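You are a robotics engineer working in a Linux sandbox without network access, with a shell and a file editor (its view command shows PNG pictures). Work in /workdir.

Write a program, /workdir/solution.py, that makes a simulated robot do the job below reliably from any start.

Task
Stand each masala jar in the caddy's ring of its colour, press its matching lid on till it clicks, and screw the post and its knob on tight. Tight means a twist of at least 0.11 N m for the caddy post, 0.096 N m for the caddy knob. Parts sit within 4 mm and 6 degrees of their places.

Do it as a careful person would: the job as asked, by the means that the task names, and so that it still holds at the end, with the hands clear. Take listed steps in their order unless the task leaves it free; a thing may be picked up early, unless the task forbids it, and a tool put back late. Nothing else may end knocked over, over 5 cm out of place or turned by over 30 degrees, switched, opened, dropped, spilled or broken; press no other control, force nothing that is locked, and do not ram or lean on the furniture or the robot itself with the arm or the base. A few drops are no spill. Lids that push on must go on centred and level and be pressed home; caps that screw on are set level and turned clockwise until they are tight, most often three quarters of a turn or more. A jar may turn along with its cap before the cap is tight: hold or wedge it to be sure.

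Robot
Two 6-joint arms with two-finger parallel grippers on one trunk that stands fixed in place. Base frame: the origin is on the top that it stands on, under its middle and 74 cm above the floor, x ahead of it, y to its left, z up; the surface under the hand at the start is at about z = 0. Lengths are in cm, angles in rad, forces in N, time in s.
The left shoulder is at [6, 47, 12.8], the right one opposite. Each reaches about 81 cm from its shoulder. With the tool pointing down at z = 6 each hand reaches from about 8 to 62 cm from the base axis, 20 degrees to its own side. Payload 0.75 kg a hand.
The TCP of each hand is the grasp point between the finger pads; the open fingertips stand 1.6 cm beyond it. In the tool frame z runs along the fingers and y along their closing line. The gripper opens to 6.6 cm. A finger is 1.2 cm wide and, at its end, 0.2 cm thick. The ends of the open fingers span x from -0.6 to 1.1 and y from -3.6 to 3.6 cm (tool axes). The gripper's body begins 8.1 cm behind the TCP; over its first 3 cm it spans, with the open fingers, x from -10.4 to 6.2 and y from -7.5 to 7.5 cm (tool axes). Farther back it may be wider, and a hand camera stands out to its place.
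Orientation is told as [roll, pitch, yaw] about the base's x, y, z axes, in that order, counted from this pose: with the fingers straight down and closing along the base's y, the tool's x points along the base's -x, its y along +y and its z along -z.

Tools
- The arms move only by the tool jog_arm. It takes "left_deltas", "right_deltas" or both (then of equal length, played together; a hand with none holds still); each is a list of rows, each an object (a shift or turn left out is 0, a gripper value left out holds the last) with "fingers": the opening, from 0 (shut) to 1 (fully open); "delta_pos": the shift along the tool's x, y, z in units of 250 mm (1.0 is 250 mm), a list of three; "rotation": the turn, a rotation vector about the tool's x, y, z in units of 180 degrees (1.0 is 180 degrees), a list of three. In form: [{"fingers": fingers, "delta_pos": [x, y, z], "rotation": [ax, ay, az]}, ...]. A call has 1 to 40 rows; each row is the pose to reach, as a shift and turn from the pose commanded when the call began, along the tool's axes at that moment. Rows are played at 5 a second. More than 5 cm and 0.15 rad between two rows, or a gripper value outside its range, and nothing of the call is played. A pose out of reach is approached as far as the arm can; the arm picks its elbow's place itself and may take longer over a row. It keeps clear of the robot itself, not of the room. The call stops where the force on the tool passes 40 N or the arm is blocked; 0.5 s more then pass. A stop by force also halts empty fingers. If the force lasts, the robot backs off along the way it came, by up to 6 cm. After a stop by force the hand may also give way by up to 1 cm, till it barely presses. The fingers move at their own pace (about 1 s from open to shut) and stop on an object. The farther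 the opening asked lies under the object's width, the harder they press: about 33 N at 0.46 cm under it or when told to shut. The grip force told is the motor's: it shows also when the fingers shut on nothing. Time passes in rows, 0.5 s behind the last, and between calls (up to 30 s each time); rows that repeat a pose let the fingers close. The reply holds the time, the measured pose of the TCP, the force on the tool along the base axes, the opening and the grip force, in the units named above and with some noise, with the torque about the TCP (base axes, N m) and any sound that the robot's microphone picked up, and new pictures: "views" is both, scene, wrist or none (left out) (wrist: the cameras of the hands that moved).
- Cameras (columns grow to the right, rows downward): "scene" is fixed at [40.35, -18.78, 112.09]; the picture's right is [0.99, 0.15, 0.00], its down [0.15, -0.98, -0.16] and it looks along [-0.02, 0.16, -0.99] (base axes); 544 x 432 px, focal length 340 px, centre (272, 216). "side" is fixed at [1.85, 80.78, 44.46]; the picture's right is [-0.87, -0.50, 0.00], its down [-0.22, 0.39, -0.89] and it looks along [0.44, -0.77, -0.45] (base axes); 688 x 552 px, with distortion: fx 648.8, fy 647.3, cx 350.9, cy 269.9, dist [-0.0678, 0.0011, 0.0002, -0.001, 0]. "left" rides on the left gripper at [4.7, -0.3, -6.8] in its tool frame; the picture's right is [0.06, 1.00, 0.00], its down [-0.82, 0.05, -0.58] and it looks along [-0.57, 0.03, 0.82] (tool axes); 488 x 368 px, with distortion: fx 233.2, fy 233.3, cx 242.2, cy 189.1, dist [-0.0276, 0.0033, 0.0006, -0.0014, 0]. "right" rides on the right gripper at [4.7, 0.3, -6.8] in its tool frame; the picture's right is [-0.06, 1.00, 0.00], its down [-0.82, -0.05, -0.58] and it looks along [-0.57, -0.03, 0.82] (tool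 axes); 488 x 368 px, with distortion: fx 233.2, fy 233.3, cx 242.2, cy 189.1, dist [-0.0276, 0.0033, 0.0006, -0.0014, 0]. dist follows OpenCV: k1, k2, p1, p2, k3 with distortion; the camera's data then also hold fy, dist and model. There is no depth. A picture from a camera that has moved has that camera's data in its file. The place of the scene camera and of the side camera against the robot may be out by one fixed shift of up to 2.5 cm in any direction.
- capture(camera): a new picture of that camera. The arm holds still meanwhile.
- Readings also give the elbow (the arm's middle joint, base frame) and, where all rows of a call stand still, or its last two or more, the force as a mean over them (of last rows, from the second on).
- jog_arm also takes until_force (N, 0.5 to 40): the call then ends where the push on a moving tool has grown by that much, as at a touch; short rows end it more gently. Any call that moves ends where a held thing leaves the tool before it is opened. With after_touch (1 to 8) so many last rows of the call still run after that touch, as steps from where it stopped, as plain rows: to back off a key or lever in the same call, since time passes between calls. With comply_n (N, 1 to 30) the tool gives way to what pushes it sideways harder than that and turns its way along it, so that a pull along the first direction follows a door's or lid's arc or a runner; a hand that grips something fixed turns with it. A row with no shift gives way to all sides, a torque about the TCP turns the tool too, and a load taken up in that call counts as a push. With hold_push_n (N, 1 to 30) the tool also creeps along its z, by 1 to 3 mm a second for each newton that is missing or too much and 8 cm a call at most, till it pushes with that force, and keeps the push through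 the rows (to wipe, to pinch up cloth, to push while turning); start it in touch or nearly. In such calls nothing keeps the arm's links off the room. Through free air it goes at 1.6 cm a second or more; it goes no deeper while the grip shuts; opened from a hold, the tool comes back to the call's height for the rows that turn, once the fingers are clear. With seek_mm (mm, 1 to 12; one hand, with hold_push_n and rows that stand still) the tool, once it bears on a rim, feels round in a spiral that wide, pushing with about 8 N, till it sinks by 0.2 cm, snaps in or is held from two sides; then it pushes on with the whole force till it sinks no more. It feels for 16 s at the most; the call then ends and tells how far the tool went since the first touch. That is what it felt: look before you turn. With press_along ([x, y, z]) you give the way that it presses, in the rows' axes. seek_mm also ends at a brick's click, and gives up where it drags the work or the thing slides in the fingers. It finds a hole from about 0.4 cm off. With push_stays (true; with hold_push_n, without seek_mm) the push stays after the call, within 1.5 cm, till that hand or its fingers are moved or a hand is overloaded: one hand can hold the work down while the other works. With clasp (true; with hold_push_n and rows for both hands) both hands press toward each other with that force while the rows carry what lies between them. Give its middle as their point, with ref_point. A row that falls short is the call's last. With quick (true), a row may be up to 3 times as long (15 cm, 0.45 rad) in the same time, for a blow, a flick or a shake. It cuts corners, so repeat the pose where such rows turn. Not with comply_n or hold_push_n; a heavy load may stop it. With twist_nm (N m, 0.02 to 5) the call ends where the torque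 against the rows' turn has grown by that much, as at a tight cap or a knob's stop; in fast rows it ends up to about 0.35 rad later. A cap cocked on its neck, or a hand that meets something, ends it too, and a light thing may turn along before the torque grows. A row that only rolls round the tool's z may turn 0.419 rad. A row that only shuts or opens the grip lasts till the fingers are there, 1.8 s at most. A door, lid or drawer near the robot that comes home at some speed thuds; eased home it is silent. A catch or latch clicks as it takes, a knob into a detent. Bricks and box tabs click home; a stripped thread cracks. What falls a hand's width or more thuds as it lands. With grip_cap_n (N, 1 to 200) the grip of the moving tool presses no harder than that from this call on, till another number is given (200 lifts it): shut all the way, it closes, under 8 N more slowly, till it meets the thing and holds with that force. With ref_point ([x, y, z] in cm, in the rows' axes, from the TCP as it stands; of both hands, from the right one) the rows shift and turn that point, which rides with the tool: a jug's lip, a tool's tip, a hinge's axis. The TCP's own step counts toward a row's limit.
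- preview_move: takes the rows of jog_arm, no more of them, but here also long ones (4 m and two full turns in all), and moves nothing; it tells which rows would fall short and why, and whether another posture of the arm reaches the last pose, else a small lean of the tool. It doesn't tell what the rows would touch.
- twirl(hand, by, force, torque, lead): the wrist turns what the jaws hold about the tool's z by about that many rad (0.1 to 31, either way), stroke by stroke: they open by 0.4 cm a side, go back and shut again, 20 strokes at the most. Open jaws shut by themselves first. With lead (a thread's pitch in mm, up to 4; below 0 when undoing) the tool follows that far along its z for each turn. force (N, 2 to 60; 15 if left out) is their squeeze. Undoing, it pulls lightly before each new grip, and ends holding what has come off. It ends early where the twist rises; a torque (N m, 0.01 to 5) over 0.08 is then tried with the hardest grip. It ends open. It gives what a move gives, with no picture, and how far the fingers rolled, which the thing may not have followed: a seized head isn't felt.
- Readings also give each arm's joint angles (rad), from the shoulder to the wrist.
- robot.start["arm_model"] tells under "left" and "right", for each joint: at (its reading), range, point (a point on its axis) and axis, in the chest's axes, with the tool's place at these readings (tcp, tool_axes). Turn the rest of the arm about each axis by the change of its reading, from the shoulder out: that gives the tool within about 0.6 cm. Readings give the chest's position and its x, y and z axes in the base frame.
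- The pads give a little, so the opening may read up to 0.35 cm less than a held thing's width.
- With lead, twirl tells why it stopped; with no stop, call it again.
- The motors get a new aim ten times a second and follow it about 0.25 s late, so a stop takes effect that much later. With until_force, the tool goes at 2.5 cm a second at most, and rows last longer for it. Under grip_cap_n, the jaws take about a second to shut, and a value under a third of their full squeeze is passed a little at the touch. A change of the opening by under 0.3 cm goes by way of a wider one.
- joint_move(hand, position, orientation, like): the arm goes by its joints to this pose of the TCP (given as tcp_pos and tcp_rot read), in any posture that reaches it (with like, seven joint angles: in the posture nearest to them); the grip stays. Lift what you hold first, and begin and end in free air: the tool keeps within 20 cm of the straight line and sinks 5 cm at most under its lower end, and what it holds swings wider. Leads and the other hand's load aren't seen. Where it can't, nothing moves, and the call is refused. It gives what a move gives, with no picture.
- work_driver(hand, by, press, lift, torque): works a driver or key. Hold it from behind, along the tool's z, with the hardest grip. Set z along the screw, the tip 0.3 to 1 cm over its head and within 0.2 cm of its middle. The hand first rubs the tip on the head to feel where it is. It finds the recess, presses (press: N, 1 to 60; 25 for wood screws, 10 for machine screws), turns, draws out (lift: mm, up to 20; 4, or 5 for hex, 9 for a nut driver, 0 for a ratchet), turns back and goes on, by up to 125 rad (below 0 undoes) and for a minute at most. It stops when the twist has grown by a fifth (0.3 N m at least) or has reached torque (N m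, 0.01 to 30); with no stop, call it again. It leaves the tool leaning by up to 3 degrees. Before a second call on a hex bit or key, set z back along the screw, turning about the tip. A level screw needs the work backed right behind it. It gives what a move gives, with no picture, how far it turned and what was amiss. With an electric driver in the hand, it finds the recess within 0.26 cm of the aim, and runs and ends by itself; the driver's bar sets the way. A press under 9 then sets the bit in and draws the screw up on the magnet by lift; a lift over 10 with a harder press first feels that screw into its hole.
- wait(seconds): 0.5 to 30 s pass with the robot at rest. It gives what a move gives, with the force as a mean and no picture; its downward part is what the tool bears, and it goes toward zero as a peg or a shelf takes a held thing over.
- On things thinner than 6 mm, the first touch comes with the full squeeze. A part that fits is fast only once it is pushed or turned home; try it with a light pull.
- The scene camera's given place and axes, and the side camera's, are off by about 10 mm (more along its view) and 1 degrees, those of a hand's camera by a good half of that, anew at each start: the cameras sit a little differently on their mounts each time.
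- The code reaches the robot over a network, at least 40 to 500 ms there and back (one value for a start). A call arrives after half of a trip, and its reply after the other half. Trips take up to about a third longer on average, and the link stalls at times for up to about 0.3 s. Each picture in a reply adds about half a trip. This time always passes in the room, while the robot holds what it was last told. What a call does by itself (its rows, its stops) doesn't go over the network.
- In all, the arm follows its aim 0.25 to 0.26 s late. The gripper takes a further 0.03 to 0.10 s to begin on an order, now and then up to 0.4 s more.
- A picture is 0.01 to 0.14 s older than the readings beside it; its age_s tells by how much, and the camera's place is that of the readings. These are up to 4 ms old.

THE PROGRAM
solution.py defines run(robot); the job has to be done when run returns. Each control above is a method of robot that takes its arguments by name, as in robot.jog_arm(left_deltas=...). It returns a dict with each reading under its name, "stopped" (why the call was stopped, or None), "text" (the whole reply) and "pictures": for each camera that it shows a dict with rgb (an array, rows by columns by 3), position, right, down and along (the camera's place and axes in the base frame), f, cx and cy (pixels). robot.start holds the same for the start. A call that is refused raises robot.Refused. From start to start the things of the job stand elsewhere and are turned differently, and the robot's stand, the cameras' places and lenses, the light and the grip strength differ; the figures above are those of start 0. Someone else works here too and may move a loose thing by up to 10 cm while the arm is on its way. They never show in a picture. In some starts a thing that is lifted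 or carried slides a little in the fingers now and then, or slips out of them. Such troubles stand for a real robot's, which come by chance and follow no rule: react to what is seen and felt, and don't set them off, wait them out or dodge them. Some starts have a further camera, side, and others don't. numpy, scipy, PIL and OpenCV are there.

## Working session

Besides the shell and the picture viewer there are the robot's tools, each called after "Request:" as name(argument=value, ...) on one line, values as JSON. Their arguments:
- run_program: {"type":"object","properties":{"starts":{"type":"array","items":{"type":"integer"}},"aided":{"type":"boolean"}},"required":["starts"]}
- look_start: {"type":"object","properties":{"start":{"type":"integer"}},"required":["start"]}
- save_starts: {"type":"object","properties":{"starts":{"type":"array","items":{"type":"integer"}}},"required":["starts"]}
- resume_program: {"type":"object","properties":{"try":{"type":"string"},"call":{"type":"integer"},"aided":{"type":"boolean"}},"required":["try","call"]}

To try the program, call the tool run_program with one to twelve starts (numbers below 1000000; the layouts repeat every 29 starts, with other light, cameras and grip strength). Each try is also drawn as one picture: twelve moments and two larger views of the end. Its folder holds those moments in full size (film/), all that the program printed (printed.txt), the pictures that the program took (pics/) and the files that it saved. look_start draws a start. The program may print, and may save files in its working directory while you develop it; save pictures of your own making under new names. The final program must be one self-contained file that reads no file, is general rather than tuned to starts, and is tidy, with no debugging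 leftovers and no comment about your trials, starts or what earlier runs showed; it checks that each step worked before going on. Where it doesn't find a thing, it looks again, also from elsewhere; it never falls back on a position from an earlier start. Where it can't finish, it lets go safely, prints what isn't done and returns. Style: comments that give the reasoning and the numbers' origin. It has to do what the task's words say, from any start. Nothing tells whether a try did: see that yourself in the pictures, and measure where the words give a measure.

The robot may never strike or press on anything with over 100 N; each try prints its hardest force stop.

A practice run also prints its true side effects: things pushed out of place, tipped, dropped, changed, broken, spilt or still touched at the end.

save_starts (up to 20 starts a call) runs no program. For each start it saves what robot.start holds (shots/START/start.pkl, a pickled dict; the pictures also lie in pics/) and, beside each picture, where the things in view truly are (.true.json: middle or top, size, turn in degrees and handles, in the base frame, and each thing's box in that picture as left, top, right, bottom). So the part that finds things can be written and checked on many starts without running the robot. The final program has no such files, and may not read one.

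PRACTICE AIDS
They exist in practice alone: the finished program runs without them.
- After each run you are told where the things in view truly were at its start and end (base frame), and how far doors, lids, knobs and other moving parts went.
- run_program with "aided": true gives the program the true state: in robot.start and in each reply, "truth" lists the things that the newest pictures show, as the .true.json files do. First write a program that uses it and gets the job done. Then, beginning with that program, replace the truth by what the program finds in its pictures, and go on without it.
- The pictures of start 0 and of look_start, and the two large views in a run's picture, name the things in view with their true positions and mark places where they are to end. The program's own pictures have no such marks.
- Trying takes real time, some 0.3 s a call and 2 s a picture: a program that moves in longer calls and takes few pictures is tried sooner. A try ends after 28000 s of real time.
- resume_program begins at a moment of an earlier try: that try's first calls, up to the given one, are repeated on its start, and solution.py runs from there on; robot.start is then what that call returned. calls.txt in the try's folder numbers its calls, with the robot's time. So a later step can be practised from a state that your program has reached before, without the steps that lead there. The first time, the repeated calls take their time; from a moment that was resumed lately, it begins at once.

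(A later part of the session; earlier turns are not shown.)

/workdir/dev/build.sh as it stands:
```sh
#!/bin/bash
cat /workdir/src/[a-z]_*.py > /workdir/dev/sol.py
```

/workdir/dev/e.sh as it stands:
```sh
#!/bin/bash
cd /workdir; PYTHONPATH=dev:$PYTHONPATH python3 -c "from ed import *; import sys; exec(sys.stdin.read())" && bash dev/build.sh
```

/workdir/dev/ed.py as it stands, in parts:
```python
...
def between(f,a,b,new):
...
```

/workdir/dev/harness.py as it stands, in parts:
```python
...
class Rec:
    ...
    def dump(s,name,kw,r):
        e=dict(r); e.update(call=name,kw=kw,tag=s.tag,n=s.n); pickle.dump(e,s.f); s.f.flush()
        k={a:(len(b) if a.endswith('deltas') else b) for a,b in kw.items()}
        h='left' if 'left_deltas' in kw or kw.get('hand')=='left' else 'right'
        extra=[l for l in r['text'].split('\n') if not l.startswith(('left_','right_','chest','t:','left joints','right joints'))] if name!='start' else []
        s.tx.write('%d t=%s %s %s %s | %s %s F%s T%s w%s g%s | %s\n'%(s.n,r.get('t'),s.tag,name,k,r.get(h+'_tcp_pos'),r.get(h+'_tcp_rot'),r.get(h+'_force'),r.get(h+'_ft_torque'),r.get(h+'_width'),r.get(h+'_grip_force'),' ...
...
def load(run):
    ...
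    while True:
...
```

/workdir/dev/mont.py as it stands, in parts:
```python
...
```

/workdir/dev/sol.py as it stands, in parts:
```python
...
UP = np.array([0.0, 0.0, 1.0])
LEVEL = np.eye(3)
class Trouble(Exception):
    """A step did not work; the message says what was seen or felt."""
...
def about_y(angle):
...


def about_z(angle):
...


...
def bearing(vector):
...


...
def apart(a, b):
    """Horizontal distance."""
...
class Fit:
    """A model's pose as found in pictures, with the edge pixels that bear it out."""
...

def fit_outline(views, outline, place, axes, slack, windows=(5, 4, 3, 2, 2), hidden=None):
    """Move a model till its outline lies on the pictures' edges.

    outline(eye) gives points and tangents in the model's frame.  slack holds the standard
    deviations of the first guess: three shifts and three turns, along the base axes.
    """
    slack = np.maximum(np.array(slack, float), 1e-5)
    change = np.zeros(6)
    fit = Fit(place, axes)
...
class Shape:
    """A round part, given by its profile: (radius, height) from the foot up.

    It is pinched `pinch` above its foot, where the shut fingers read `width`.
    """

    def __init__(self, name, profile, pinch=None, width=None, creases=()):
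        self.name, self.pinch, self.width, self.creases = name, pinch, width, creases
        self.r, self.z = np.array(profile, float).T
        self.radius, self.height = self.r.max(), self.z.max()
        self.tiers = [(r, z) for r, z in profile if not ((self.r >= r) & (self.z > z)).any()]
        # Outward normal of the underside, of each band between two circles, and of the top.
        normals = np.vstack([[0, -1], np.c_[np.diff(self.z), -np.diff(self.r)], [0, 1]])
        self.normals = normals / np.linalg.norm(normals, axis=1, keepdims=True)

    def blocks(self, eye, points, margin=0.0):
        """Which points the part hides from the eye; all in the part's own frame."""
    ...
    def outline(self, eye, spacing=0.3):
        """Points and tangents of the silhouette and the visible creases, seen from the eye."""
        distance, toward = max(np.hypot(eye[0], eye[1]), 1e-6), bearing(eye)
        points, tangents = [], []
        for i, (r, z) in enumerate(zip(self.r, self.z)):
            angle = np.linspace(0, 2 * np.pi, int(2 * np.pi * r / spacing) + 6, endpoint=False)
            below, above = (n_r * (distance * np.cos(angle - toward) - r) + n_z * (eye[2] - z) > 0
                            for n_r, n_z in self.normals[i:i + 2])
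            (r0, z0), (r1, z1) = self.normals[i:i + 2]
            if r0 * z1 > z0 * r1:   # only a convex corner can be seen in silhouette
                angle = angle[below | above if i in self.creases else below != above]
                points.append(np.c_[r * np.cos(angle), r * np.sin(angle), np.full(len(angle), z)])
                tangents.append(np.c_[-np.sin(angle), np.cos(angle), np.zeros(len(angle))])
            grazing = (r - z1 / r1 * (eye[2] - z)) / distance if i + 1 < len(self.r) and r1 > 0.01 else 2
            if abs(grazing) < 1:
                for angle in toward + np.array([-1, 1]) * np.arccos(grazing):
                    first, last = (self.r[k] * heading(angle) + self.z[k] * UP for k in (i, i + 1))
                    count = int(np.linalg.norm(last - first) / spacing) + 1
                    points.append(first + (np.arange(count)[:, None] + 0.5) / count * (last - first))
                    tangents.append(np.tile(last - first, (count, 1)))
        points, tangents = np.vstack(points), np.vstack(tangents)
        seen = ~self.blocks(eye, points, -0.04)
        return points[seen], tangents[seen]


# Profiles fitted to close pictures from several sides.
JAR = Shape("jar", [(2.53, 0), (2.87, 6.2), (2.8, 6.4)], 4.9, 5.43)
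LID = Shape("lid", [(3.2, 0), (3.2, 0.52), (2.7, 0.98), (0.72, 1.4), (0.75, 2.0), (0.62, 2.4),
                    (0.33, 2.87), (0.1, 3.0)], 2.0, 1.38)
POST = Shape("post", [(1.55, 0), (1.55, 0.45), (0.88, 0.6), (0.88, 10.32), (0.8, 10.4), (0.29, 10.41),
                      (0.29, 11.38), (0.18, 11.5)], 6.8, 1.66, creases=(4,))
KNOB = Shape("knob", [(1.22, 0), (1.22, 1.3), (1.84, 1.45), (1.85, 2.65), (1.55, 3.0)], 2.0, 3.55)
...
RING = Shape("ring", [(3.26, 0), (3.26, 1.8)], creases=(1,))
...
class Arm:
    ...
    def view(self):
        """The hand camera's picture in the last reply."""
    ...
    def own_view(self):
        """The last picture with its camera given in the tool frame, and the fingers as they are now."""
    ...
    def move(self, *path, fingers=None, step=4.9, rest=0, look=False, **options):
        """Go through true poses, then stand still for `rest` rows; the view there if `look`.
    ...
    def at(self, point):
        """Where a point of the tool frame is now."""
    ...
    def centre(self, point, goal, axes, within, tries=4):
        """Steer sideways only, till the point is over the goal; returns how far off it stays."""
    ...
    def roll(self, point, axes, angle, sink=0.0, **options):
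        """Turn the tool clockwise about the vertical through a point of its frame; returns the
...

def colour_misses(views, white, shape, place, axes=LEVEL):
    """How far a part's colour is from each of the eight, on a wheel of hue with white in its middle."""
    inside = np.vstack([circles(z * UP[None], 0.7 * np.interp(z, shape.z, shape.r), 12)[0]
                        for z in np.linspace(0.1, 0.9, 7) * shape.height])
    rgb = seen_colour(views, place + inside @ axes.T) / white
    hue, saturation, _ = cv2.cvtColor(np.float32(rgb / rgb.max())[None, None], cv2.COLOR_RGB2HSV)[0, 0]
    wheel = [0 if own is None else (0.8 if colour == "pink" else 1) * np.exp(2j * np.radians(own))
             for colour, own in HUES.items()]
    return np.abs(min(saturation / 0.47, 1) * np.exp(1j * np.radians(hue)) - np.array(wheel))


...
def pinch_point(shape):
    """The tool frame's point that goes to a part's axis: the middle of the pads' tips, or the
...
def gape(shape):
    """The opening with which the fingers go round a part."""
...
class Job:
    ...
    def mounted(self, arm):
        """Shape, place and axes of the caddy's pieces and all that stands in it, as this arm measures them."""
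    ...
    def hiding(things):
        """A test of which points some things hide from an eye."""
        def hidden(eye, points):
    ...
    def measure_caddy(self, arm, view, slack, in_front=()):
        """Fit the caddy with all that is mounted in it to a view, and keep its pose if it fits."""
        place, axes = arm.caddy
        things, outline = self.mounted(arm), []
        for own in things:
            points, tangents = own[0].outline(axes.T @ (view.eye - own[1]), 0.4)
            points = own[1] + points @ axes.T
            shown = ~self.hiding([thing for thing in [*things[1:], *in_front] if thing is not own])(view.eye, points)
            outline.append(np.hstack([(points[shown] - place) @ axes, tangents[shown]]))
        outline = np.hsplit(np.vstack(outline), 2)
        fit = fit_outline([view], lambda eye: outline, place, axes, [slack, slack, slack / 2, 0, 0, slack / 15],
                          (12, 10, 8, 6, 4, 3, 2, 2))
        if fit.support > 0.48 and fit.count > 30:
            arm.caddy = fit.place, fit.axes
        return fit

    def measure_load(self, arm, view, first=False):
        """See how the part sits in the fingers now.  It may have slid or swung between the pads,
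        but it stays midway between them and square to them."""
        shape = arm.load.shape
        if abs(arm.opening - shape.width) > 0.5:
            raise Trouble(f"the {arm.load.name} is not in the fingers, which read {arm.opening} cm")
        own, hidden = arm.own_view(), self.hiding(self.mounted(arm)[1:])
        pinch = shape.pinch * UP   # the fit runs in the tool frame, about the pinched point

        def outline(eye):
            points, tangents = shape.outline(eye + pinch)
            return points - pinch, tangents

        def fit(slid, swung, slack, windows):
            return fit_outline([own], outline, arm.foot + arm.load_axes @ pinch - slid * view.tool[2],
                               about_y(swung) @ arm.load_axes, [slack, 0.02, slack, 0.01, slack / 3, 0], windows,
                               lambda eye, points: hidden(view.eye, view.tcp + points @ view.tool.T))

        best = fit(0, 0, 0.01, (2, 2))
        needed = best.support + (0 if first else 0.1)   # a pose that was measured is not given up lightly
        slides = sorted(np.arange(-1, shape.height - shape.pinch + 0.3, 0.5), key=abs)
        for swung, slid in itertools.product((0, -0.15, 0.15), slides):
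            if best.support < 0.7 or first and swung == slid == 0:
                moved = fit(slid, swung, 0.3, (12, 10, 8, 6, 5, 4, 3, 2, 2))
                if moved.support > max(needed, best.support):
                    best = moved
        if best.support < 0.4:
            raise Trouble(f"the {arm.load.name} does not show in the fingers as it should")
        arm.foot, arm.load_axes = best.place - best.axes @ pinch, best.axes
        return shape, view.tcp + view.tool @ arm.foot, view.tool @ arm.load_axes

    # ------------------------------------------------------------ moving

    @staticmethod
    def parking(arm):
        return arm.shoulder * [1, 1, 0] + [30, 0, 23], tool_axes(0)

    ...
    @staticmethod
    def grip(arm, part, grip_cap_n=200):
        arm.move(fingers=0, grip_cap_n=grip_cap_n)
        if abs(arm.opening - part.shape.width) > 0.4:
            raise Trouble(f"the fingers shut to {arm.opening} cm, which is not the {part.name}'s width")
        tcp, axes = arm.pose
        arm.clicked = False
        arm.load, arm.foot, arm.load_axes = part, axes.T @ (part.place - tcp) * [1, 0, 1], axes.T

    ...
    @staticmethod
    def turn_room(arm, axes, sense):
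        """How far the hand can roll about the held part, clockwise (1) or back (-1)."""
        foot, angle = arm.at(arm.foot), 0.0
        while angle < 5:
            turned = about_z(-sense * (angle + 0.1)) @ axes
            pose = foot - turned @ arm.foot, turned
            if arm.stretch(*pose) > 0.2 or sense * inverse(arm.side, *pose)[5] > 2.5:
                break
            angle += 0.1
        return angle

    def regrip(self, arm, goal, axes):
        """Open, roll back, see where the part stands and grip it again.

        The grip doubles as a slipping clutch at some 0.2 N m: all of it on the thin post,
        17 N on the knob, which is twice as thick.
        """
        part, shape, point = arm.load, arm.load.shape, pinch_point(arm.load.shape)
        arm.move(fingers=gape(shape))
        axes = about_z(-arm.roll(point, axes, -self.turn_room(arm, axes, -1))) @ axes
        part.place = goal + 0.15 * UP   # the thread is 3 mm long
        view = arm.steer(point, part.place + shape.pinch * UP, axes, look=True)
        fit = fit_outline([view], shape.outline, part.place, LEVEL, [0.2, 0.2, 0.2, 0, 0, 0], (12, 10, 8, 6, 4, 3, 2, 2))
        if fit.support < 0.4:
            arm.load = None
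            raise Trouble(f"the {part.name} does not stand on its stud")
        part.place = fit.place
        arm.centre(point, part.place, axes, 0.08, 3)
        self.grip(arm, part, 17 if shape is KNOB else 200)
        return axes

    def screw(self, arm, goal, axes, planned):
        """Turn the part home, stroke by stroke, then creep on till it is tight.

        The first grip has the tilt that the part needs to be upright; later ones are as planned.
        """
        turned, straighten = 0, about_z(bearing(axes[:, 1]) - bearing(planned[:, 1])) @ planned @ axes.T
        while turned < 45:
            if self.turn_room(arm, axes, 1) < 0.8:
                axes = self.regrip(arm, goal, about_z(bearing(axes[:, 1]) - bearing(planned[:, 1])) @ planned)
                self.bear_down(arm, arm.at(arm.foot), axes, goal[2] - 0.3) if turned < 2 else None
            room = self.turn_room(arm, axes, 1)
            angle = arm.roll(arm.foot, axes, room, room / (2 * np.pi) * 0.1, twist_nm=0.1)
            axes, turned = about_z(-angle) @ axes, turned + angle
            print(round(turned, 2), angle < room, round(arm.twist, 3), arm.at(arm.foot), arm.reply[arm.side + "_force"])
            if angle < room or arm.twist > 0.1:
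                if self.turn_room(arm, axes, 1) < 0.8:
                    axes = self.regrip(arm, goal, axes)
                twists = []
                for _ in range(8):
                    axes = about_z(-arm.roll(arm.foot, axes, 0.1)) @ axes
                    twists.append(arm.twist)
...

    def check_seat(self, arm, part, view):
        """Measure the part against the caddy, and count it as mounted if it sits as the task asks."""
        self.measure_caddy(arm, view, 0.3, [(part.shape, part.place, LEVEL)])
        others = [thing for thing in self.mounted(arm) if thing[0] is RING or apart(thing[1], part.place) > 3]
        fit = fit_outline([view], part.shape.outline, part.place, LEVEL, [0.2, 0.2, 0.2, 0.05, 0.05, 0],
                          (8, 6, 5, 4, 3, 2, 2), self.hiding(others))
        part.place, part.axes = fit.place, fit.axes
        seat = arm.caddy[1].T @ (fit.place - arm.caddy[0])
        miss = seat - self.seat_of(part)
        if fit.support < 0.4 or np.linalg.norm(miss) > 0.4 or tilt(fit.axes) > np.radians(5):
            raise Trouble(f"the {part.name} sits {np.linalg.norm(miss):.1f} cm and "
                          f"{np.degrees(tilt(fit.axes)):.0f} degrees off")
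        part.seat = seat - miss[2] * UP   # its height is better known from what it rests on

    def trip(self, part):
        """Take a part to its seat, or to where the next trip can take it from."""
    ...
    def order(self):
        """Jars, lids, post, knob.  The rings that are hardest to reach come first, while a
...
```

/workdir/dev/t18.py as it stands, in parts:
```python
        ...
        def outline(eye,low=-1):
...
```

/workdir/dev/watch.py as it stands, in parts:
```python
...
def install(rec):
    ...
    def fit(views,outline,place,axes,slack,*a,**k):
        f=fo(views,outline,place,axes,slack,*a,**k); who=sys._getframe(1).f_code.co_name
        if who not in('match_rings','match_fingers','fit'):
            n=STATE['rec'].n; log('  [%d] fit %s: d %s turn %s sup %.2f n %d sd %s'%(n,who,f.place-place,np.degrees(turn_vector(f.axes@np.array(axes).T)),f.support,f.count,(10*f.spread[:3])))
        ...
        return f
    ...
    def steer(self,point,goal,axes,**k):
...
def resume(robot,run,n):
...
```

```bash
cd /workdir; dev/e.sh <<'EOF'
sub(C,'''    It is pinched `pinch` above its foot, where the shut fingers read `width`.
    """

    def __init__(self, name, profile, pinch=None, width=None, creases=()):
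        self.name, self.pinch, self.width, self.creases = name, pinch, width, creases
''','''    It is pinched `pinch` above its foot, where the shut fingers read `width`.  From very close,
    its outline is to be trusted from the height `sharp` up.
    """

    def __init__(self, name, profile, pinch=None, width=None, creases=(), sharp=-1):
        self.name, self.pinch, self.width, self.creases, self.sharp = name, pinch, width, creases, sharp
''')
sub(C,'''        return points[seen], tangents[seen]
''','''        return points[seen], tangents[seen]

    def sharp_outline(self, eye):
        points, tangents = self.outline(eye)
        return points[points[:, 2] > self.sharp], tangents[points[:, 2] > self.sharp]
''')
sub(C,"6.8, 1.66, creases=(4,))","6.8, 1.66, creases=(4,), sharp=10)   # its shaft mirrors")
sub(B,"def fit_outline(","WIDE = (12, 10, 8, 6, 5, 4, 3, 2, 2)   # search windows, in px, for a rough first guess\n\n\ndef fit_outline(")
sub(G,"""[slack, slack, slack / 2, 0, 0, slack / 15],
                          (12, 10, 8, 6, 4, 3, 2, 2))""","[slack, slack, slack / 2, 0, 0, slack / 15], WIDE)")
sub(E,"def colour_misses(",'''def fit_close(view, shape, place):
    """A standing part in a view from between the fingers, where a guess that is 4 mm off already
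    lies beyond the search windows."""
    best = max((fit_outline([view], shape.sharp_outline, place + shift, LEVEL, [0.2, 0.2, 0.2, 0, 0, 0], WIDE)
                for shift in np.mgrid[-1:2, -1:2, -1:2].reshape(3, -1).T * 0.35), key=lambda fit: fit.support)
    return fit_outline([view], shape.outline, best.place, LEVEL, [0.1, 0.1, 0.1, 0, 0, 0], (3, 2, 2))


def colour_misses(''')
between(G,"        own, hidden = arm.own_view(), self.hiding","        if best.support < 0.4:\n            raise Trouble(f\"the {arm.load.name} does not show",'''        own, hidden = arm.own_view(), self.hiding(self.mounted(arm)[1:])
        pinch = shape.pinch * UP   # the fit runs in the tool frame, about the pinched point

        def fit(outline, start, slid, swung, slack, windows=WIDE):
            def centred(eye):
                points, tangents = outline(eye + pinch)
                return points - pinch, tangents

            return fit_outline([own], centred, start.place - slid * view.tool[2], about_y(swung) @ start.axes,
                               [slack[0], 0.02, slack[1], slack[2] / 5, slack[2], 0], windows,
                               lambda eye, points: hidden(view.eye, view.tcp + points @ view.tool.T))

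        last = Fit(arm.foot + arm.load_axes @ pinch, arm.load_axes)
        slides = sorted(np.arange(-1, shape.height - shape.pinch + 0.3, 0.5), key=abs)
        if shape is POST:
            # Its top tells the slide.  Its foot tells the swing, but only away from the hub's rim.
            best = max((fit(shape.sharp_outline, last, slid, 0, (0.05, 0.3, 0)) for slid in slides),
                       key=lambda found: found.support)
            if first:
                best = max((fit(shape.outline, best, 0, swung, (0.1, 0.1, 0.05), WIDE[3:]) for swung in (0, -0.1, 0.1)),
                           key=lambda found: found.support)
        else:
            best = fit(shape.outline, last, 0, 0, (0.01, 0.01, 0.003), (2, 2))
            needed = best.support + (0 if first else 0.1)   # a pose that was measured is not given up lightly
            for swung, slid in itertools.product((0, -0.15, 0.15), slides):
                if best.support < 0.75 or first and swung == slid == 0:
                    moved = fit(shape.outline, last, slid, swung, (0.3, 0.3, 0.1))
                    if moved.support > max(needed, best.support):
                        best = moved
''')
sub(G,"def grip(arm, part, grip_cap_n=200):","def grip(arm, part, within=0.4, grip_cap_n=200):")
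sub(G,"if abs(arm.opening - part.shape.width) > 0.4:","if abs(arm.opening - part.shape.width) > within:")
between(G,"    def regrip(self","    def check_seat",'''    def regrip(self, arm, goal, axes):
        """Open, roll back, see where the part stands and grip it again.

        The grip doubles as a slipping clutch at some 0.2 N m: all of it on the thin post,
        17 N on the knob, which is twice as thick.
        """
        part, shape, point = arm.load, arm.load.shape, pinch_point(arm.load.shape)
        part.place = np.r_[arm.at(arm.foot)[:2], goal[2] + 0.15]   # the thread is 3 mm long
        arm.move(fingers=gape(shape))
        arm.load = None
        axes = about_z(-arm.roll(point, axes, -self.turn_room(arm, point, axes, -1))) @ axes
        fit = fit_close(arm.steer(point, part.place + shape.pinch * UP, axes, look=True), shape, part.place)
        if fit.support < 0.45:
            raise Trouble(f"the {part.name} does not stand on its stud")
        part.place = fit.place
        arm.centre(point, part.place, axes, 0.08, 3)
        self.grip(arm, part, 0.2, 17 if shape is KNOB else 200)
        return axes

    def screw(self, arm, goal, axes, planned):
        """Turn the part home, stroke by stroke, then creep on till it is tight.

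        The first grip has the tilt that keeps the part upright; the later ones are as planned.
        """
        part, turned = arm.load, 0
        while turned < 45:
            room = self.turn_room(arm, arm.foot, axes, 1)
            angle = arm.roll(arm.foot, axes, room, room / (2 * np.pi) * 0.1, twist_nm=0.1)   # 1 mm of pitch
            home, turned = angle < room or arm.twist > 0.1, turned + max(angle, 2)
            print(round(turned, 2), angle < room, round(arm.twist, 3), arm.at(arm.foot), arm.reply[arm.side + "_force"])
            axes = self.regrip(arm, goal, about_z(bearing(axes[:, 1]) - bearing(planned[:, 1]) - angle) @ planned)
            twists = [0]
            while home and len(twists) < 8 and twists[-1] < 0.19:
                axes = about_z(-arm.roll(arm.foot, axes, 0.1)) @ axes
                twists.append(arm.twist)
            print(np.round(twists, 3))
            if min(twists[-2:]) > 0.15 or twists[-1] >= 0.19:   # the task's 0.11 and the joint's friction
                return
        raise Trouble(f"the {part.name} turns without getting tight")

''')
sub(G,'''    def turn_room(arm, axes, sense):
        """How far the hand can roll about the held part, clockwise (1) or back (-1)."""
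        foot, angle = arm.at(arm.foot), 0.0''','''    def turn_room(arm, point, axes, sense):
        """How far the hand can roll about a point of its frame, clockwise (1) or back (-1)."""
        pivot, angle = arm.at(point), 0.0''')
sub(G,"pose = foot - turned @ arm.foot, turned","pose = pivot - turned @ point, turned")
sub(G,'''        others = [thing for thing in self.mounted(arm) if thing[0] is RING or apart(thing[1], part.place) > 3]
''','''        others = [thing for thing in self.mounted(arm) if thing[0] is RING or apart(thing[1], part.place) > 3]
''')
sub('/workdir/dev/watch.py',"('match_rings','match_fingers','fit')","('match_rings','match_fingers','fit','<genexpr>')")
EOF
cat > solution.py <<'EOF'
import sys; sys.path.insert(0,'/workdir/dev')
from watch import *
def run(robot):
    rec,job=resume(robot,'021_start8',318)
    for part in job.order():
        for k in range(4):
            if part.seat is None: job.trip(part)
    pickle.dump(job,open('state_%d.pkl'%rec.n,'wb'))
EOF
```

```text
(no output)
```

Request:
resume_program(try="021_start8", call=318)

```text
start 8: the program crashed; ended at 709 s after 61 calls; force stops 0; side effects: none; picture: runs/025_start8/film.png
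truly, at the start (base frame, cm): spice caddy middle [37.1, 3.5, 1.5], turned -92.0 degrees; masala jar middle [37.1, -17.5, 3.6], turned -90.0 degrees; masala jar middle [46.9, 24.5, 3.6], turned -50.0 degrees; masala jar middle [13.6, 28.4, 3.2], turned 63.0 degrees; masala jar middle [48.8, -27.3, 3.6], turned 123.0 degrees; masala jar middle [42.7, 54.1, 3.2], turned 113.0 degrees; masala jar middle [56.5, -41.4, 3.2], turned 58.0 degrees; masala jar middle [37.3, 43.3, 3.6], turned 172.0 degrees; masala jar middle [46.9, -17.5, 3.6], turned -170.0 degrees; masala jar lid middle [27.2, 29.4, 1.9], turned -31.0 degrees; masala jar lid middle [7.2, -29.2, 1.5], turned 118.0 degrees; masala jar lid middle [27.3, -36.5, 1.9], turned -90.0 degrees; masala jar lid middle [32.4, 52.5, 1.5], turned 7.0 degrees; masala jar lid middle [37.0, -36.3, 1.9], turned -134.0 degrees; masala jar lid middle [27.3, 43.5, 1.9], turned -90.0 degrees; masala jar lid middle [27.9, -20.4, 1.9], turned 1.0 degrees
truly, at the end (base frame, cm): spice caddy middle [36.7, 3.8, 1.5], turned -93.0 degrees; masala jar middle [45.9, 3.2, 4.4], turned -84.0 degrees; masala jar middle [42.9, -2.9, 4.4], turned -111.0 degrees; masala jar middle [36.2, -5.2, 4.4], turned 111.0 degrees; masala jar middle [30.0, -2.2, 4.4], turned -130.0 degrees; masala jar middle [27.6, 4.4, 4.4], turned 41.0 degrees; masala jar middle [30.7, 10.5, 4.4], turned 107.0 degrees; masala jar middle [37.4, 12.9, 4.4], turned 129.0 degrees; masala jar middle [43.5, 9.9, 4.4], turned -93.0 degrees; masala jar lid middle [45.9, 3.2, 8.7], turned -43.0 degrees; masala jar lid middle [42.9, -2.9, 8.6], turned -156.0 degrees; masala jar lid middle [36.2, -5.2, 8.6], turned -61.0 degrees; masala jar lid middle [30.0, -2.2,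 8.7], turned -69.0 degrees; masala jar lid middle [27.6, 4.4, 8.6], turned -83.0 degrees; masala jar lid middle [30.7, 10.5, 8.6], turned -138.0 degrees; masala jar lid middle [37.4, 12.9, 8.7], turned 112.0 degrees
2.4 False 0.06 [36.616  2.917  2.205] [-1.4, 2.6, -0.9]
[0]
7.3 False 0.026 [36.408  3.184  2.086] [1.3, -2.3, 2.5]
[0]
12.2 False 0.001 [36.49   3.16   2.008] [1.2, -2.2, 0.1]
[0]
17.1 False 0.021 [36.413  3.184  1.857] [0.4, -1.4, -0.1]
[0]
19.1 True -0.165 [36.312  3.326  1.924] [1.9, -1.9, -4.6]
[0.    0.062 0.076 0.184 0.194]
Traceback (most recent call last):
  File "solution.py", line 7, in run
    if part.seat is None: job.trip(part)
                          ~~~~~~~~^^^^^^
  File "/workdir/dev/watch.py", line 41, in g
    try: r=f(self,*a,**k)
           ~^^^^^^^^^^^^^
  File "/workdir/dev/sol.py", line 1375, in trip
    self.check_seat(arm, part, self.let_go(arm))
    ~~~~~~~~~~~~~~~^^^^^^^^^^^^^^^^^^^^^^^^^^^^^
  File "/workdir/dev/watch.py", line 41, in g
    try: r=f(self,*a,**k)
           ~^^^^^^^^^^^^^
  File "/workdir/dev/sol.py", line 1354, in check_seat
    raise Trouble(f"the {part.name} sits {np.linalg.norm(miss):.1f} cm and "
sol.Trouble: the post sits 0.6 cm and 0 degrees off
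```

```bash
cd /workdir; tail -n +10 runs/025_start8/detail.txt | cut -c1-180; sed -n '18,70p' runs/025_start8/replies.txt | cut -c1-200 | sed 's/jog_arm//; s/left_deltas//'
```

```text
  width 1.66 grip 32.8
[324 t=589.8] bring_over left 
  [325] load: d [0.077 0.096 0.032] turn [-0.407  1.205 -0.   ] foot [0.159 0.096 7.943] at [38.738  6.231 14.428]
  [325] fit measure_caddy: d [-0.02   0.003  0.287] turn [0.   0.   0.06] sup 0.63 n 419 sd [0.035 0.045 0.124]
  [325] fit bring_over: d [-0.021  0.035 -0.02 ] turn [0. 0. 0.] sup 0.78 n 76 sd [0.09  0.121 0.291]
  [327] steer r -0.02 t 0.06 z -0.22 ang 0.001 F [6.4, -9.1, 0.2]
  [327] load: d [ 0.006  0.007 -0.007] turn [ 0.  0. -0.] foot [0.165 0.103 7.937] at [36.649  3.122  4.251]
  [328] steer r 0.05 t 0.07 z 0.15 ang 0.002 F [4.1, -8.1, -0.2]
  [329] steer r -0.06 t 0.06 z -0.13 ang 0.001 F [6.1, -8.2, 0.8]
  [330] steer r -0.04 t 0.06 z -0.11 ang 0.001 F [3.3, -4.6, -1.6]
  [331] steer r -0.04 t 0.06 z -0.09 ang 0.001 F [0.6, -1.0, -3.1]
  [332] steer r -0.02 t 0.06 z -0.07 ang 0.001 F [2.5, -2.6, -1.4]
[332 t=603.0] find_thread left  
  [333] steer r -0.02 t 0.02 z 0.03 ang 0.001 F [-0.5, 0.6, -3.2]
  [334] steer r 0.13 t -0.03 z 0.38 ang 0.008 F [4.0, -6.0, 0.6]
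  [335] steer r 0.05 t -0.05 z -0.12 ang 0.006 F [5.3, -8.4, -0.3]
  [336] steer r -0.02 t -0.03 z 0.03 ang 0.006 F [5.7, -6.8, -0.4]
  [337] steer r -0.04 t 0.00 z 0.02 ang 0.006 F [5.5, -6.7, 0.5]
  [338] steer r 0.06 t 0.02 z 0.44 ang 0.011 F [3.4, -4.6, 4.2]
  [339] steer r 0.14 t 0.02 z 0.50 ang 0.022 F [4.2, -4.5, 7.0]
  [340] load: d [ 0.01  -0.014 -0.121] turn [-0.  0.  0.] foot [0.175 0.089 7.816] at [36.653  2.961  2.245]
[340 t=610.4] screw left   
  [344] steer r -0.10 t 0.02 z -0.19 ang 0.009 F [-3.7, 7.1, -1.5]
  [344] fit fit_close: d [-0.002 -0.058  0.045] turn [-0.  0. -0.] sup 0.71 n 102 sd [0.026 0.11  0.102]
  [345] steer r 0.10 t -0.05 z 0.00 ang 0.009 F [-4.6, 5.7, -0.8]
  [346] steer r 0.10 t -0.05 z 0.00 ang 0.009 F [-2.1, 1.8, 0.3]
  [347] steer r -0.00 t -0.07 z -0.19 ang 0.012 F [2.4, -3.2, 2.1]
  [352] steer r -0.04 t -0.04 z -0.60 ang 0.018 F [-1.0, 0.7, -1.5]
  [352] fit fit_close: d [-0.004 -0.051  0.037] turn [-0.  0. -0.] sup 0.61 n 87 sd [0.027 0.116 0.098]
  [353] steer r 0.04 t 0.02 z -0.00 ang 0.009 F [3.3, -5.4, 0.3]
  [358] steer r -0.14 t 0.03 z -0.58 ang 0.011 F [2.2, -2.2, -0.9]
  [358] fit fit_close: d [-0.002 -0.013  0.012] turn [ 0.  0. -0.] sup 0.63 n 90 sd [0.026 0.115 0.102]
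  [359] steer r -0.01 t -0.04 z 0.31 ang 0.004 F [-2.2, 3.1, -2.3]
  [364] steer r 0.15 t 0.08 z -0.07 ang 0.002 F [2.1, -2.1, 1.1]
  [364] fit fit_close: d [-0.004 -0.031  0.028] turn [ 0.  0. -0.] sup 0.68 n 99 sd [0.028 0.117 0.112]
  [365] steer r -0.05 t -0.02 z -0.33 ang 0.006 F [3.8, -6.7, 0.3]
  [371] steer r 0.08 t 0.01 z -0.61 ang 0.014 F [4.6, -6.3, -0.4]
  [371] fit fit_close: d [-0.003 -0.069  0.049] turn [ 0.  0. -0.] sup 0.66 n 96 sd [0.026 0.122 0.109]
  [372] steer r 0.01 t -0.03 z 0.17 ang 0.014 F [6.3, -8.1, 0.0]
[379 t=709.0] check_seat left post 
  [379] fit measure_caddy: d [-0.348  0.373 -0.174] turn [-0.    0.   -1.53] sup 0.42 n 172 sd [0.035 0.031 0.068]
  [379] fit check_seat: d [-0.016 -0.04   0.013] turn [ 0.202 -0.008 -0.   ] sup 0.59 n 84 sd [0.076 0.108 0.196]
  TROUBLE in check_seat the post sits 0.6 cm and 0 degrees off
  TROUBLE in trip the post sits 0.6 cm and 0 degrees off
335 t=605.6 find_thread  {'': 1} | [37.07, 3.47, 11.0] [0.019, -0.028, -0.923] F[5.3, -8.4, -0.3] T[0.13, 0.03, 0.02] w1.66 g33.1 | 
336 t=606.5 find_thread  {'': 1} | [37.04, 3.53, 10.53] [0.02, -0.028, -0.923] F[5.7, -6.8, -0.4] T[0.14, 0.03, 0.04] w1.66 g33.0 | 
337 t=607.4 find_thread  {'': 1} | [37.02, 3.56, 10.05] [0.02, -0.028, -0.923] F[5.5, -6.7, 0.5] T[0.15, 0.04, 0.02] w1.63 g32.6 | 
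338 t=608.2 find_thread  {'': 1} | [37.06, 3.52, 9.99] [0.021, -0.033, -0.923] F[3.4, -4.6, 4.2] T[0.2, 0.09, 0.02] w1.63 g33.2 | 
339 t=609.1 find_thread  {'': 1} | [37.06, 3.53, 9.99] [0.019, -0.044, -0.923] F[4.2, -4.5, 7.0] T[0.21, 0.08, -0.04] w1.63 g33.6 | 
340 t=610.4 find_thread  {'': 3, 'views': 'wrist'} | [37.05, 3.53, 9.99] [0.02, -0.045, -0.923] F[3.8, -4.5, 6.7] T[0.21, 0.11, -0.05] w1.63 g32.5 | 
341 t=615.0 screw  {'': 17, 'twist_nm': 0.1} | [37.06, 3.52, 9.95] [-0.016, 0.012, 2.969] F[-1.4, 2.6, -0.9] T[-0.05, 0.08, 0.06] w1.63 g33.1 | 
342 t=616.1 screw  {'': 1} | [37.0, 3.56, 10.0] [-0.021, 0.01, 2.962] F[-5.0, 6.1, -0.7] T[-0.07, -0.08, -0.02] w3.43 g0.1 | 
343 t=623.5 screw  {'': 34} | [37.09, 3.55, 9.93] [-0.014, -0.021, 1.478] F[-2.6, 4.1, 0.0] T[-0.1, -0.04, -0.01] w3.43 g0.1 | 
344 t=624.8 screw  {'': 3, 'views': 'wrist'} | [37.11, 3.42, 9.96] [-0.014, -0.022, 1.478] F[-3.7, 7.1, -1.5] T[-0.15, -0.05, 0.03] w3.43 g0.1 | 
345 t=626.2 screw  {'': 1} | [37.11, 3.41, 9.96] [-0.014, -0.022, 1.478] F[-4.6, 5.7, -0.8] T[-0.13, -0.02, 0.0] w3.43 g0.1 | 
346 t=627.1 screw  {'': 1} | [37.11, 3.41, 9.96] [-0.014, -0.022, 1.478] F[-2.1, 1.8, 0.3] T[-0.02, 0.03, 0.02] w3.43 g0.1 | 
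347 t=627.9 screw  {'': 1} | [37.04, 3.48, 9.77] [-0.01, -0.026, 1.478] F[2.4, -3.2, 2.1] T[0.11, 0.12, 0.01] w3.43 g0.2 | 
348 t=629.0 screw  {'': 1, 'grip_cap_n': 200} | [37.08, 3.55, 9.6] [-0.01, -0.024, 1.48] F[1.8, -1.5, -0.1] T[0.0, -0.16, -0.02] w1.63 g32.7 | 
349 t=636.5 screw  {'': 34, 'twist_nm': 0.1} | [37.0, 3.56, 9.52] [-0.03, 0.005, 2.864] F[1.3, -2.3, 2.5] T[0.22, 0.05, 0.03] w1.64 g33.3 | 
350 t=637.6 screw  {'': 1} | [37.0, 3.55, 9.52] [-0.028, 0.005, 2.864] F[-1.6, 1.6, -0.2] T[0.03, -0.05, -0.01] w3.47 g0.0 | 
351 t=645.2 screw  {'': 34} | [36.95, 3.52, 9.53] [-0.009, -0.026, 1.471] F[0.2, -0.4, 0.4] T[0.0, -0.03, 0.02] w3.47 g0.1 | 
352 t=646.5 screw  {'': 3, 'views': 'wrist'} | [36.89, 3.59, 9.55] [-0.005, -0.03, 1.473] F[-1.0, 0.7, -1.5] T[-0.08, -0.11, -0.03] w3.47 g0.0 | 
353 t=647.9 screw  {'': 1} | [37.08, 3.55, 9.55] [-0.014, -0.028, 1.48] F[3.3, -5.4, 0.3] T[0.04, 0.14, 0.01] w3.47 g0.1 | 
354 t=649.1 screw  {'': 1, 'grip_cap_n': 200} | [37.04, 3.54, 9.5] [-0.016, -0.028, 1.478] F[3.9, -5.0, 0.8] T[0.05, 0.1, -0.01] w1.67 g32.5 | 
355 t=656.6 screw  {'': 34, 'twist_nm': 0.1} | [37.06, 3.54, 9.44] [-0.03, 0.012, 2.864] F[1.2, -2.2, 0.1] T[0.05, -0.07, 0.0] w1.67 g32.6 | 
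356 t=658.0 screw  {'': 1} | [37.08, 3.55, 9.45] [-0.03, 0.014, 2.864] F[3.2, -5.0, 0.1] T[0.06, 0.1, 0.02] w3.46 g0.1 | 
357 t=665.5 screw  {'': 34} | [37.11, 3.56, 9.47] [-0.021, -0.026, 1.478] F[-0.3, -0.2, -0.5] T[-0.13, -0.03, 0.02] w3.46 g0.0 | 
358 t=666.8 screw  {'': 3, 'views': 'wrist'} | [36.97, 3.69, 9.57] [-0.014, -0.032, 1.48] F[2.2, -2.2, -0.9] T[0.06, 0.03, 0.01] w3.46 g0.1 | 
359 t=668.1 screw  {'': 1} | [37.02, 3.58, 9.88] [-0.019, -0.026, 1.48] F[-2.2, 3.1, -2.3] T[-0.08, -0.16, -0.02] w3.46 g0.2 | 
360 t=669.4 screw  {'': 1, 'grip_cap_n': 200} | [37.02, 3.58, 9.9] [-0.019, -0.026, 1.48] F[-1.1, 3.8, -0.3] T[-0.12, -0.04, 0.0] w1.62 g32.9 | 
361 t=676.9 screw  {'': 34, 'twist_nm': 0.1} | [36.99, 3.56, 9.78] [-0.03, 0.012, 2.871] F[0.4, -1.4, -0.1] T[0.04, -0.06, 0.02] w1.62 g33.3 | 
362 t=678.0 screw  {'': 1} | [37.01, 3.57, 9.79] [-0.03, 0.014, 2.862] F[2.4, -1.6, 0.6] T[0.08, 0.09, 0.0] w3.45 g0.0 | 
363 t=685.6 screw  {'': 34} | [37.12, 3.51, 10.08] [-0.023, -0.024, 1.475] F[-3.2, 4.5, -1.9] T[-0.14, -0.06, -0.01] w3.45 g0.1 | 
364 t=686.9 screw  {'': 3, 'views': 'wrist'} | [37.09, 3.51, 10.08] [-0.021, -0.025, 1.476] F[2.1, -2.1, 1.1] T[0.09, 0.03, -0.03] w3.45 g0.0 | 
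365 t=688.2 screw  {'': 1} | [36.99, 3.64, 9.75] [-0.018, -0.03, 1.477] F[3.8, -6.7, 0.3] T[0.14, 0.06, 0.0] w3.45 g0.0 | 
366 t=689.5 screw  {'': 1, 'grip_cap_n': 200} | [37.04, 3.67, 9.51] [-0.017, -0.028, 1.478] F[6.1, -7.8, -0.1] T[-0.02, 0.04, -0.06] w1.65 g32.9 | 
367 t=693.4 screw  {'': 34, 'twist_nm': 0.1} | [36.96, 3.68, 9.51] [0.031, -0.009, -0.3] F[-1.1, 1.7, -0.1] T[-0.01, -0.06, -0.14] w1.65 g33.0 | stopped in row 14 (left hand): the to
368 t=694.3 screw  {'': 1} | [36.96, 3.68, 9.52] [0.03, -0.009, -0.294] F[1.9, -1.9, -4.6] T[-0.12, -0.11, -0.17] w1.65 g33.0 | 
369 t=695.3 screw  {'': 1} | [36.95, 3.63, 9.53] [0.026, -0.009, -0.276] F[4.4, -5.4, 0.4] T[0.04, -0.05, 0.01] w3.43 g0.0 | 
370 t=698.6 screw  {'': 13} | [36.9, 3.68, 9.51] [-0.014, -0.026, 1.522] F[-0.7, 1.0, -2.1] T[-0.07, -0.12, -0.01] w3.43 g0.0 | 
371 t=699.9 screw  {'': 3, 'views': 'wrist'} | [36.9, 3.67, 9.54] [-0.014, -0.024, 1.511] F[4.6, -6.3, -0.4] T[-0.01, 0.01, 0.04] w3.43 g0.1 | 
372 t=701.2 screw  {'': 1} | [36.85, 3.76, 9.71] [-0.014, -0.024, 1.511] F[6.3, -8.1, 0.0] T[0.09, 0.11, 0.01] w3.43 g0.0 | 
373 t=702.5 screw  {'': 1, 'grip_cap_n': 200} | [36.87, 3.73, 9.7] [-0.015, -0.023, 1.511] F[5.5, -7.3, -0.8] T[0.08, 0.11, 0.02] w1.68 g32.8 | 
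374 t=703.4 screw  {'': 1} | [36.87, 3.74, 9.71] [-0.017, -0.025, 1.426] F[1.9, -4.9, -0.4] T[-0.08, -0.02, 0.06] w1.68 g33.2 | 
375 t=704.2 screw  {'': 1} | [36.86, 3.73, 9.71] [-0.016, -0.024, 1.321] F[5.2, -8.2, 0.8] T[0.11, 0.09, 0.08] w1.63 g33.3 | 
376 t=705.1 screw  {'': 1} | [36.87, 3.79, 9.71] [-0.014, -0.024, 1.236] F[2.5, -5.1, -0.4] T[-0.14, -0.06, 0.18] w1.64 g33.0 | 
377 t=706.0 screw  {'': 1} | [36.8, 3.84, 9.71] [-0.009, -0.029, 1.135] F[3.7, -7.0, 0.1] T[0.15, 0.14, 0.2] w1.68 g33.3 | 
378 t=707.5 screw  {'': 3, 'views': 'wrist'} | [36.81, 3.82, 9.69] [-0.011, -0.028, 1.108] F[5.7, -7.5, -0.7] T[0.12, 0.1, 0.0] w3.48 g0.1 | 
379 t=709.0 screw  {'': 3} | [36.69, 3.98, 21.14] [-0.029, -0.016, 1.121] F[-5.0, 6.6, -2.4] T[-0.03, 0.0, -0.01] w3.48 g0.1 | 
```

```bash
cd /workdir; dev/e.sh <<'EOF'
sub(G,'''        part.place = fit.place
        arm.centre(point, part.place, axes, 0.08, 3)
''','''        part.place = fit.place
        arm.caddy = np.r_[fit.place[:2], arm.caddy[0][2]], arm.caddy[1]   # turning drags the caddy a little
        arm.centre(point, part.place, axes, 0.08, 3)
''')
EOF
```

```text
(no output)
```

Request:
resume_program(try="021_start8", call=318)

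```text
start 8: the program crashed; ended at 795 s after 115 calls; force stops 0; side effects: sc knob is still touched; picture: runs/026_start8/film.png
truly, at the start (base frame, cm): spice caddy middle [37.1, 3.5, 1.5], turned -92.0 degrees; masala jar middle [37.1, -17.5, 3.6], turned -90.0 degrees; masala jar middle [46.9, 24.5, 3.6], turned -50.0 degrees; masala jar middle [13.6, 28.4, 3.2], turned 63.0 degrees; masala jar middle [48.8, -27.3, 3.6], turned 123.0 degrees; masala jar middle [42.7, 54.1, 3.2], turned 113.0 degrees; masala jar middle [56.5, -41.4, 3.2], turned 58.0 degrees; masala jar middle [37.3, 43.3, 3.6], turned 172.0 degrees; masala jar middle [46.9, -17.5, 3.6], turned -170.0 degrees; masala jar lid middle [27.2, 29.4, 1.9], turned -31.0 degrees; masala jar lid middle [7.2, -29.2, 1.5], turned 118.0 degrees; masala jar lid middle [27.3, -36.5, 1.9], turned -90.0 degrees; masala jar lid middle [32.4, 52.5, 1.5], turned 7.0 degrees; masala jar lid middle [37.0, -36.3, 1.9], turned -134.0 degrees; masala jar lid middle [27.3, 43.5, 1.9], turned -90.0 degrees; masala jar lid middle [27.9, -20.4, 1.9], turned 1.0 degrees
truly, at the end (base frame, cm): spice caddy middle [36.7, 4.0, 1.5], turned -94.0 degrees; masala jar middle [45.9, 3.3, 4.4], turned -84.0 degrees; masala jar middle [42.8, -2.8, 4.4], turned -112.0 degrees; masala jar middle [36.2, -5.0, 4.4], turned 111.0 degrees; masala jar middle [29.9, -2.0, 4.4], turned -131.0 degrees; masala jar middle [27.6, 4.7, 4.4], turned 41.0 degrees; masala jar middle [30.8, 10.8, 4.4], turned 106.0 degrees; masala jar middle [37.5, 13.1, 4.4], turned 129.0 degrees; masala jar middle [43.5, 10.0, 4.4], turned -94.0 degrees; masala jar lid middle [45.9, 3.3, 8.7], turned -44.0 degrees; masala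 jar lid middle [42.8, -2.8, 8.6], turned -157.0 degrees; masala jar lid middle [36.2, -5.0, 8.6], turned -61.0 degrees; masala jar lid middle [29.9, -2.0, 8.7], turned -69.0 degrees; masala jar lid middle [27.6, 4.7, 8.6], turned -83.0 degrees; masala jar lid middle [30.8, 10.8, 8.6], turned -138.0 degrees; masala jar lid middle [37.4, 13.1, 8.7], turned 111.0 degrees
2.4 False 0.055 [36.634  2.957  2.169] [-1.8, 1.3, -4.6]
[0]
7.3 False 0.008 [36.503  3.125  2.095] [1.4, -1.1, 2.5]
[0]
12.1 False 0.092 [36.496  3.151  1.979] [1.8, -4.8, -0.7]
[0]
17.1 False 0.045 [36.394  3.276  1.912] [2.2, -2.3, 0.1]
[0]
19.1 True -0.118 [36.29   3.57   1.922] [1.2, -1.6, 0.5]
[0.    0.109 0.064 0.133 0.194]
Traceback (most recent call last):
  File "solution.py", line 7, in run
    if part.seat is None: job.trip(part)
                          ~~~~~~~~^^^^^^
  File "/workdir/dev/watch.py", line 41, in g
    try: r=f(self,*a,**k)
           ~^^^^^^^^^^^^^
  File "/workdir/dev/sol.py", line 1375, in trip
    self.screw(arm, goal, self.find_thread(arm, goal, axes), tool_axes(end_yaw, lean))
                          ~~~~~~~~~~~~~~~~^^^^^^^^^^^^^^^^^
  File "/workdir/dev/watch.py", line 41, in g
    try: r=f(self,*a,**k)
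           ~^^^^^^^^^^^^^
  File "/workdir/dev/sol.py", line 1290, in find_thread
    raise Trouble(f"the {arm.load.name} did not find its stud")
sol.Trouble: the knob did not find its stud
```

```bash
cd /workdir; sed -n '/check_seat left/,$p' runs/026_start8/detail.txt | cut -c1-180; ls runs/026_start8/ runs/026_start8/ov;  python3 dev/mont.py /tmp/m.png 2 0.8 $(ls runs/026_start8/ov/*.jpg | tail -n 4)
```

```text
[377 t=708.4] check_seat left post 
  [377] fit measure_caddy: d [ 0.027 -0.009 -0.182] turn [-0.     0.    -2.225] sup 0.47 n 198 sd [0.036 0.031 0.067]
  [377] fit check_seat: d [-0.057 -0.097 -0.025] turn [ 0.061  0.117 -0.   ] sup 0.55 n 79 sd [0.08  0.111 0.185]
  seat off [-0.003  0.031  0.   ] tilt 0.1 
[377 t=708.4] trip knob
[377 t=708.4] plan knob
  plan right lean 0.00 yaws 0.01 1.38 from [ 26.545 -46.761   0.2  ] wait [15.    0.04  0.  ]
[378 t=713.0] pick right knob 
  [379] fit spot: d [-0.009 -0.075 -0.07 ] turn [ 0. -0.  0.] sup 0.72 n 39 sd [0.152 0.083 0.485]
  [381] steer r 0.06 t 0.08 z -0.12 ang 0.006 F [0.6, -0.3, 3.2]
  [381] fit pick: d [0.045 0.011 0.004] turn [-0. -0.  0.] sup 0.54 n 29 sd [0.119 0.067 0.222]
  [382] steer r 0.07 t 0.01 z 0.13 ang 0.008 F [0.3, 0.0, 2.2]
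  [383] steer r 0.06 t 0.01 z -0.04 ang 0.008 F [0.3, 0.7, 2.0]
  width 3.65 grip 33.3
[384 t=721.4] put_down right  
  [385] load: d [ 0.362  0.01  -0.021] turn [-0.708  8.957 -0.053] foot [0.384 0.01  3.026] at [15.137 -0.132  3.6  ]
  [386] steer r -0.02 t -0.01 z -0.47 ang 0.041 F [-0.3, 3.4, 5.1]
  [387] steer r 0.16 t -0.00 z 0.30 ang 0.007 F [0.3, 2.5, 8.1]
  [388] steer r 0.14 t 0.04 z 0.58 ang 0.016 F [0.0, -0.9, 14.5]
  [390] fit spot: d [ 0.005 -0.285  0.293] turn [ 0. -0. -0.] sup 0.47 n 31 sd [0.043 0.113 0.103]
[390 t=732.9] trip knob
[390 t=732.9] plan knob
  plan left lean 0.00 yaws -1.38 -0.96 from [15.164  0.147  0.434] wait None
[391 t=738.0] pick left knob 
  [392] fit spot: d [-0.014  0.059 -0.108] turn [-0.  0.  0.] sup 0.74 n 40 sd [0.085 0.172 0.586]
  [394] steer r 0.17 t -0.03 z 0.00 ang 0.010 F [-0.2, -0.3, 2.6]
  [394] fit pick: d [0.001 0.037 0.05 ] turn [ 0. -0. -0.] sup 0.57 n 31 sd [0.068 0.137 0.269]
  [395] steer r 0.04 t -0.03 z -0.02 ang 0.008 F [0.8, 0.1, 1.6]
  [396] steer r -0.06 t -0.07 z -0.06 ang 0.006 F [0.5, -0.2, 2.2]
  width 3.6 grip 33.2
[397 t=748.7] bring_over left 
  [398] load: d [ 0.136 -0.     0.403] turn [ 0.035  2.191 -0.   ] foot [ 0.045 -0.     3.473] at [36.883  2.815 16.05 ]
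  [398] fit measure_caddy: d [ 0.016 -0.038 -0.047] turn [ 0.     0.    -1.912] sup 0.57 n 369 sd [0.033 0.035 0.104]
  [398] fit bring_over: d [-0.037  0.043 -0.009] turn [ 0. -0.  0.] sup 0.68 n 100 sd [0.073 0.085 0.269]
  [400] steer r 0.02 t 0.11 z -0.05 ang 0.006 F [7.3, -9.1, 2.9]
  [400] load: d [ 0.185  0.005 -0.094] turn [-0.226  4.57   0.   ] foot [0.23  0.005 3.379] at [36.233  3.829 14.655]
  [401] steer r -0.02 t -0.04 z 0.01 ang 0.015 F [5.8, -8.0, 2.5]
[401 t=758.0] find_thread left  
  [402] steer r -0.09 t -0.05 z 0.18 ang 0.012 F [6.6, -7.5, 2.7]
  [403] steer r -0.08 t -0.06 z 0.49 ang 0.010 F [2.9, -3.1, 4.6]
  [404] steer r -0.04 t -0.05 z 0.49 ang 0.004 F [0.4, -1.4, 8.7]
  [406] steer r 0.01 t 0.04 z -0.02 ang 0.006 F [-4.1, 6.5, -1.9]
  [407] steer r 0.06 t -0.02 z 0.43 ang 0.008 F [-0.4, 0.1, 8.5]
  [409] steer r 0.05 t 0.02 z 0.41 ang 0.016 F [-0.3, 1.7, 11.5]
  [411] steer r 0.11 t -0.07 z -0.00 ang 0.012 F [-2.3, 5.5, 2.5]
  [412] steer r 0.11 t -0.07 z 0.49 ang 0.014 F [0.7, -1.7, 13.6]
  [414] steer r 0.11 t 0.08 z 0.01 ang 0.014 F [-2.0, 3.9, 6.9]
  [416] steer r -0.06 t -0.03 z -0.00 ang 0.011 F [-3.7, 4.3, 7.3]
  [418] steer r 0.17 t -0.05 z 0.00 ang 0.007 F [2.7, -2.9, 13.9]
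  [420] steer r -0.01 t 0.11 z -0.00 ang 0.008 F [-0.8, 2.5, 6.6]
  [422] steer r 0.00 t -0.13 z 0.00 ang 0.006 F [2.3, -3.4, 12.5]
  [424] steer r 0.12 t 0.06 z -0.01 ang 0.005 F [1.4, -1.7, 8.7]
  [426] steer r -0.16 t 0.03 z 0.01 ang 0.006 F [-1.4, 1.6, 6.8]
  [428] steer r 0.10 t -0.13 z -0.02 ang 0.004 F [2.5, -2.3, 9.5]
  [430] steer r 0.05 t 0.15 z 0.00 ang 0.012 F [1.9, -0.7, 8.8]
  [432] steer r -0.13 t -0.13 z -0.00 ang 0.001 F [-1.7, 3.8, 6.5]
  TROUBLE in find_thread the knob did not find its stud
  TROUBLE in trip the knob did not find its stud
runs/026_start8/:
calls.txt
detail.txt
film
film.png
log.pkl
ov
pics
printed.txt
replies.txt
solution.py
state_318.pkl
state_377.pkl
state_390.pkl

runs/026_start8/ov:
319.jpg
321.jpg
325.jpg
327.jpg
335.jpg
339.jpg
346.jpg
354.jpg
360.jpg
369.jpg
377.jpg
379.jpg
381.jpg
385.jpg
390.jpg
392.jpg
394.jpg
398.jpg
400.jpg
```

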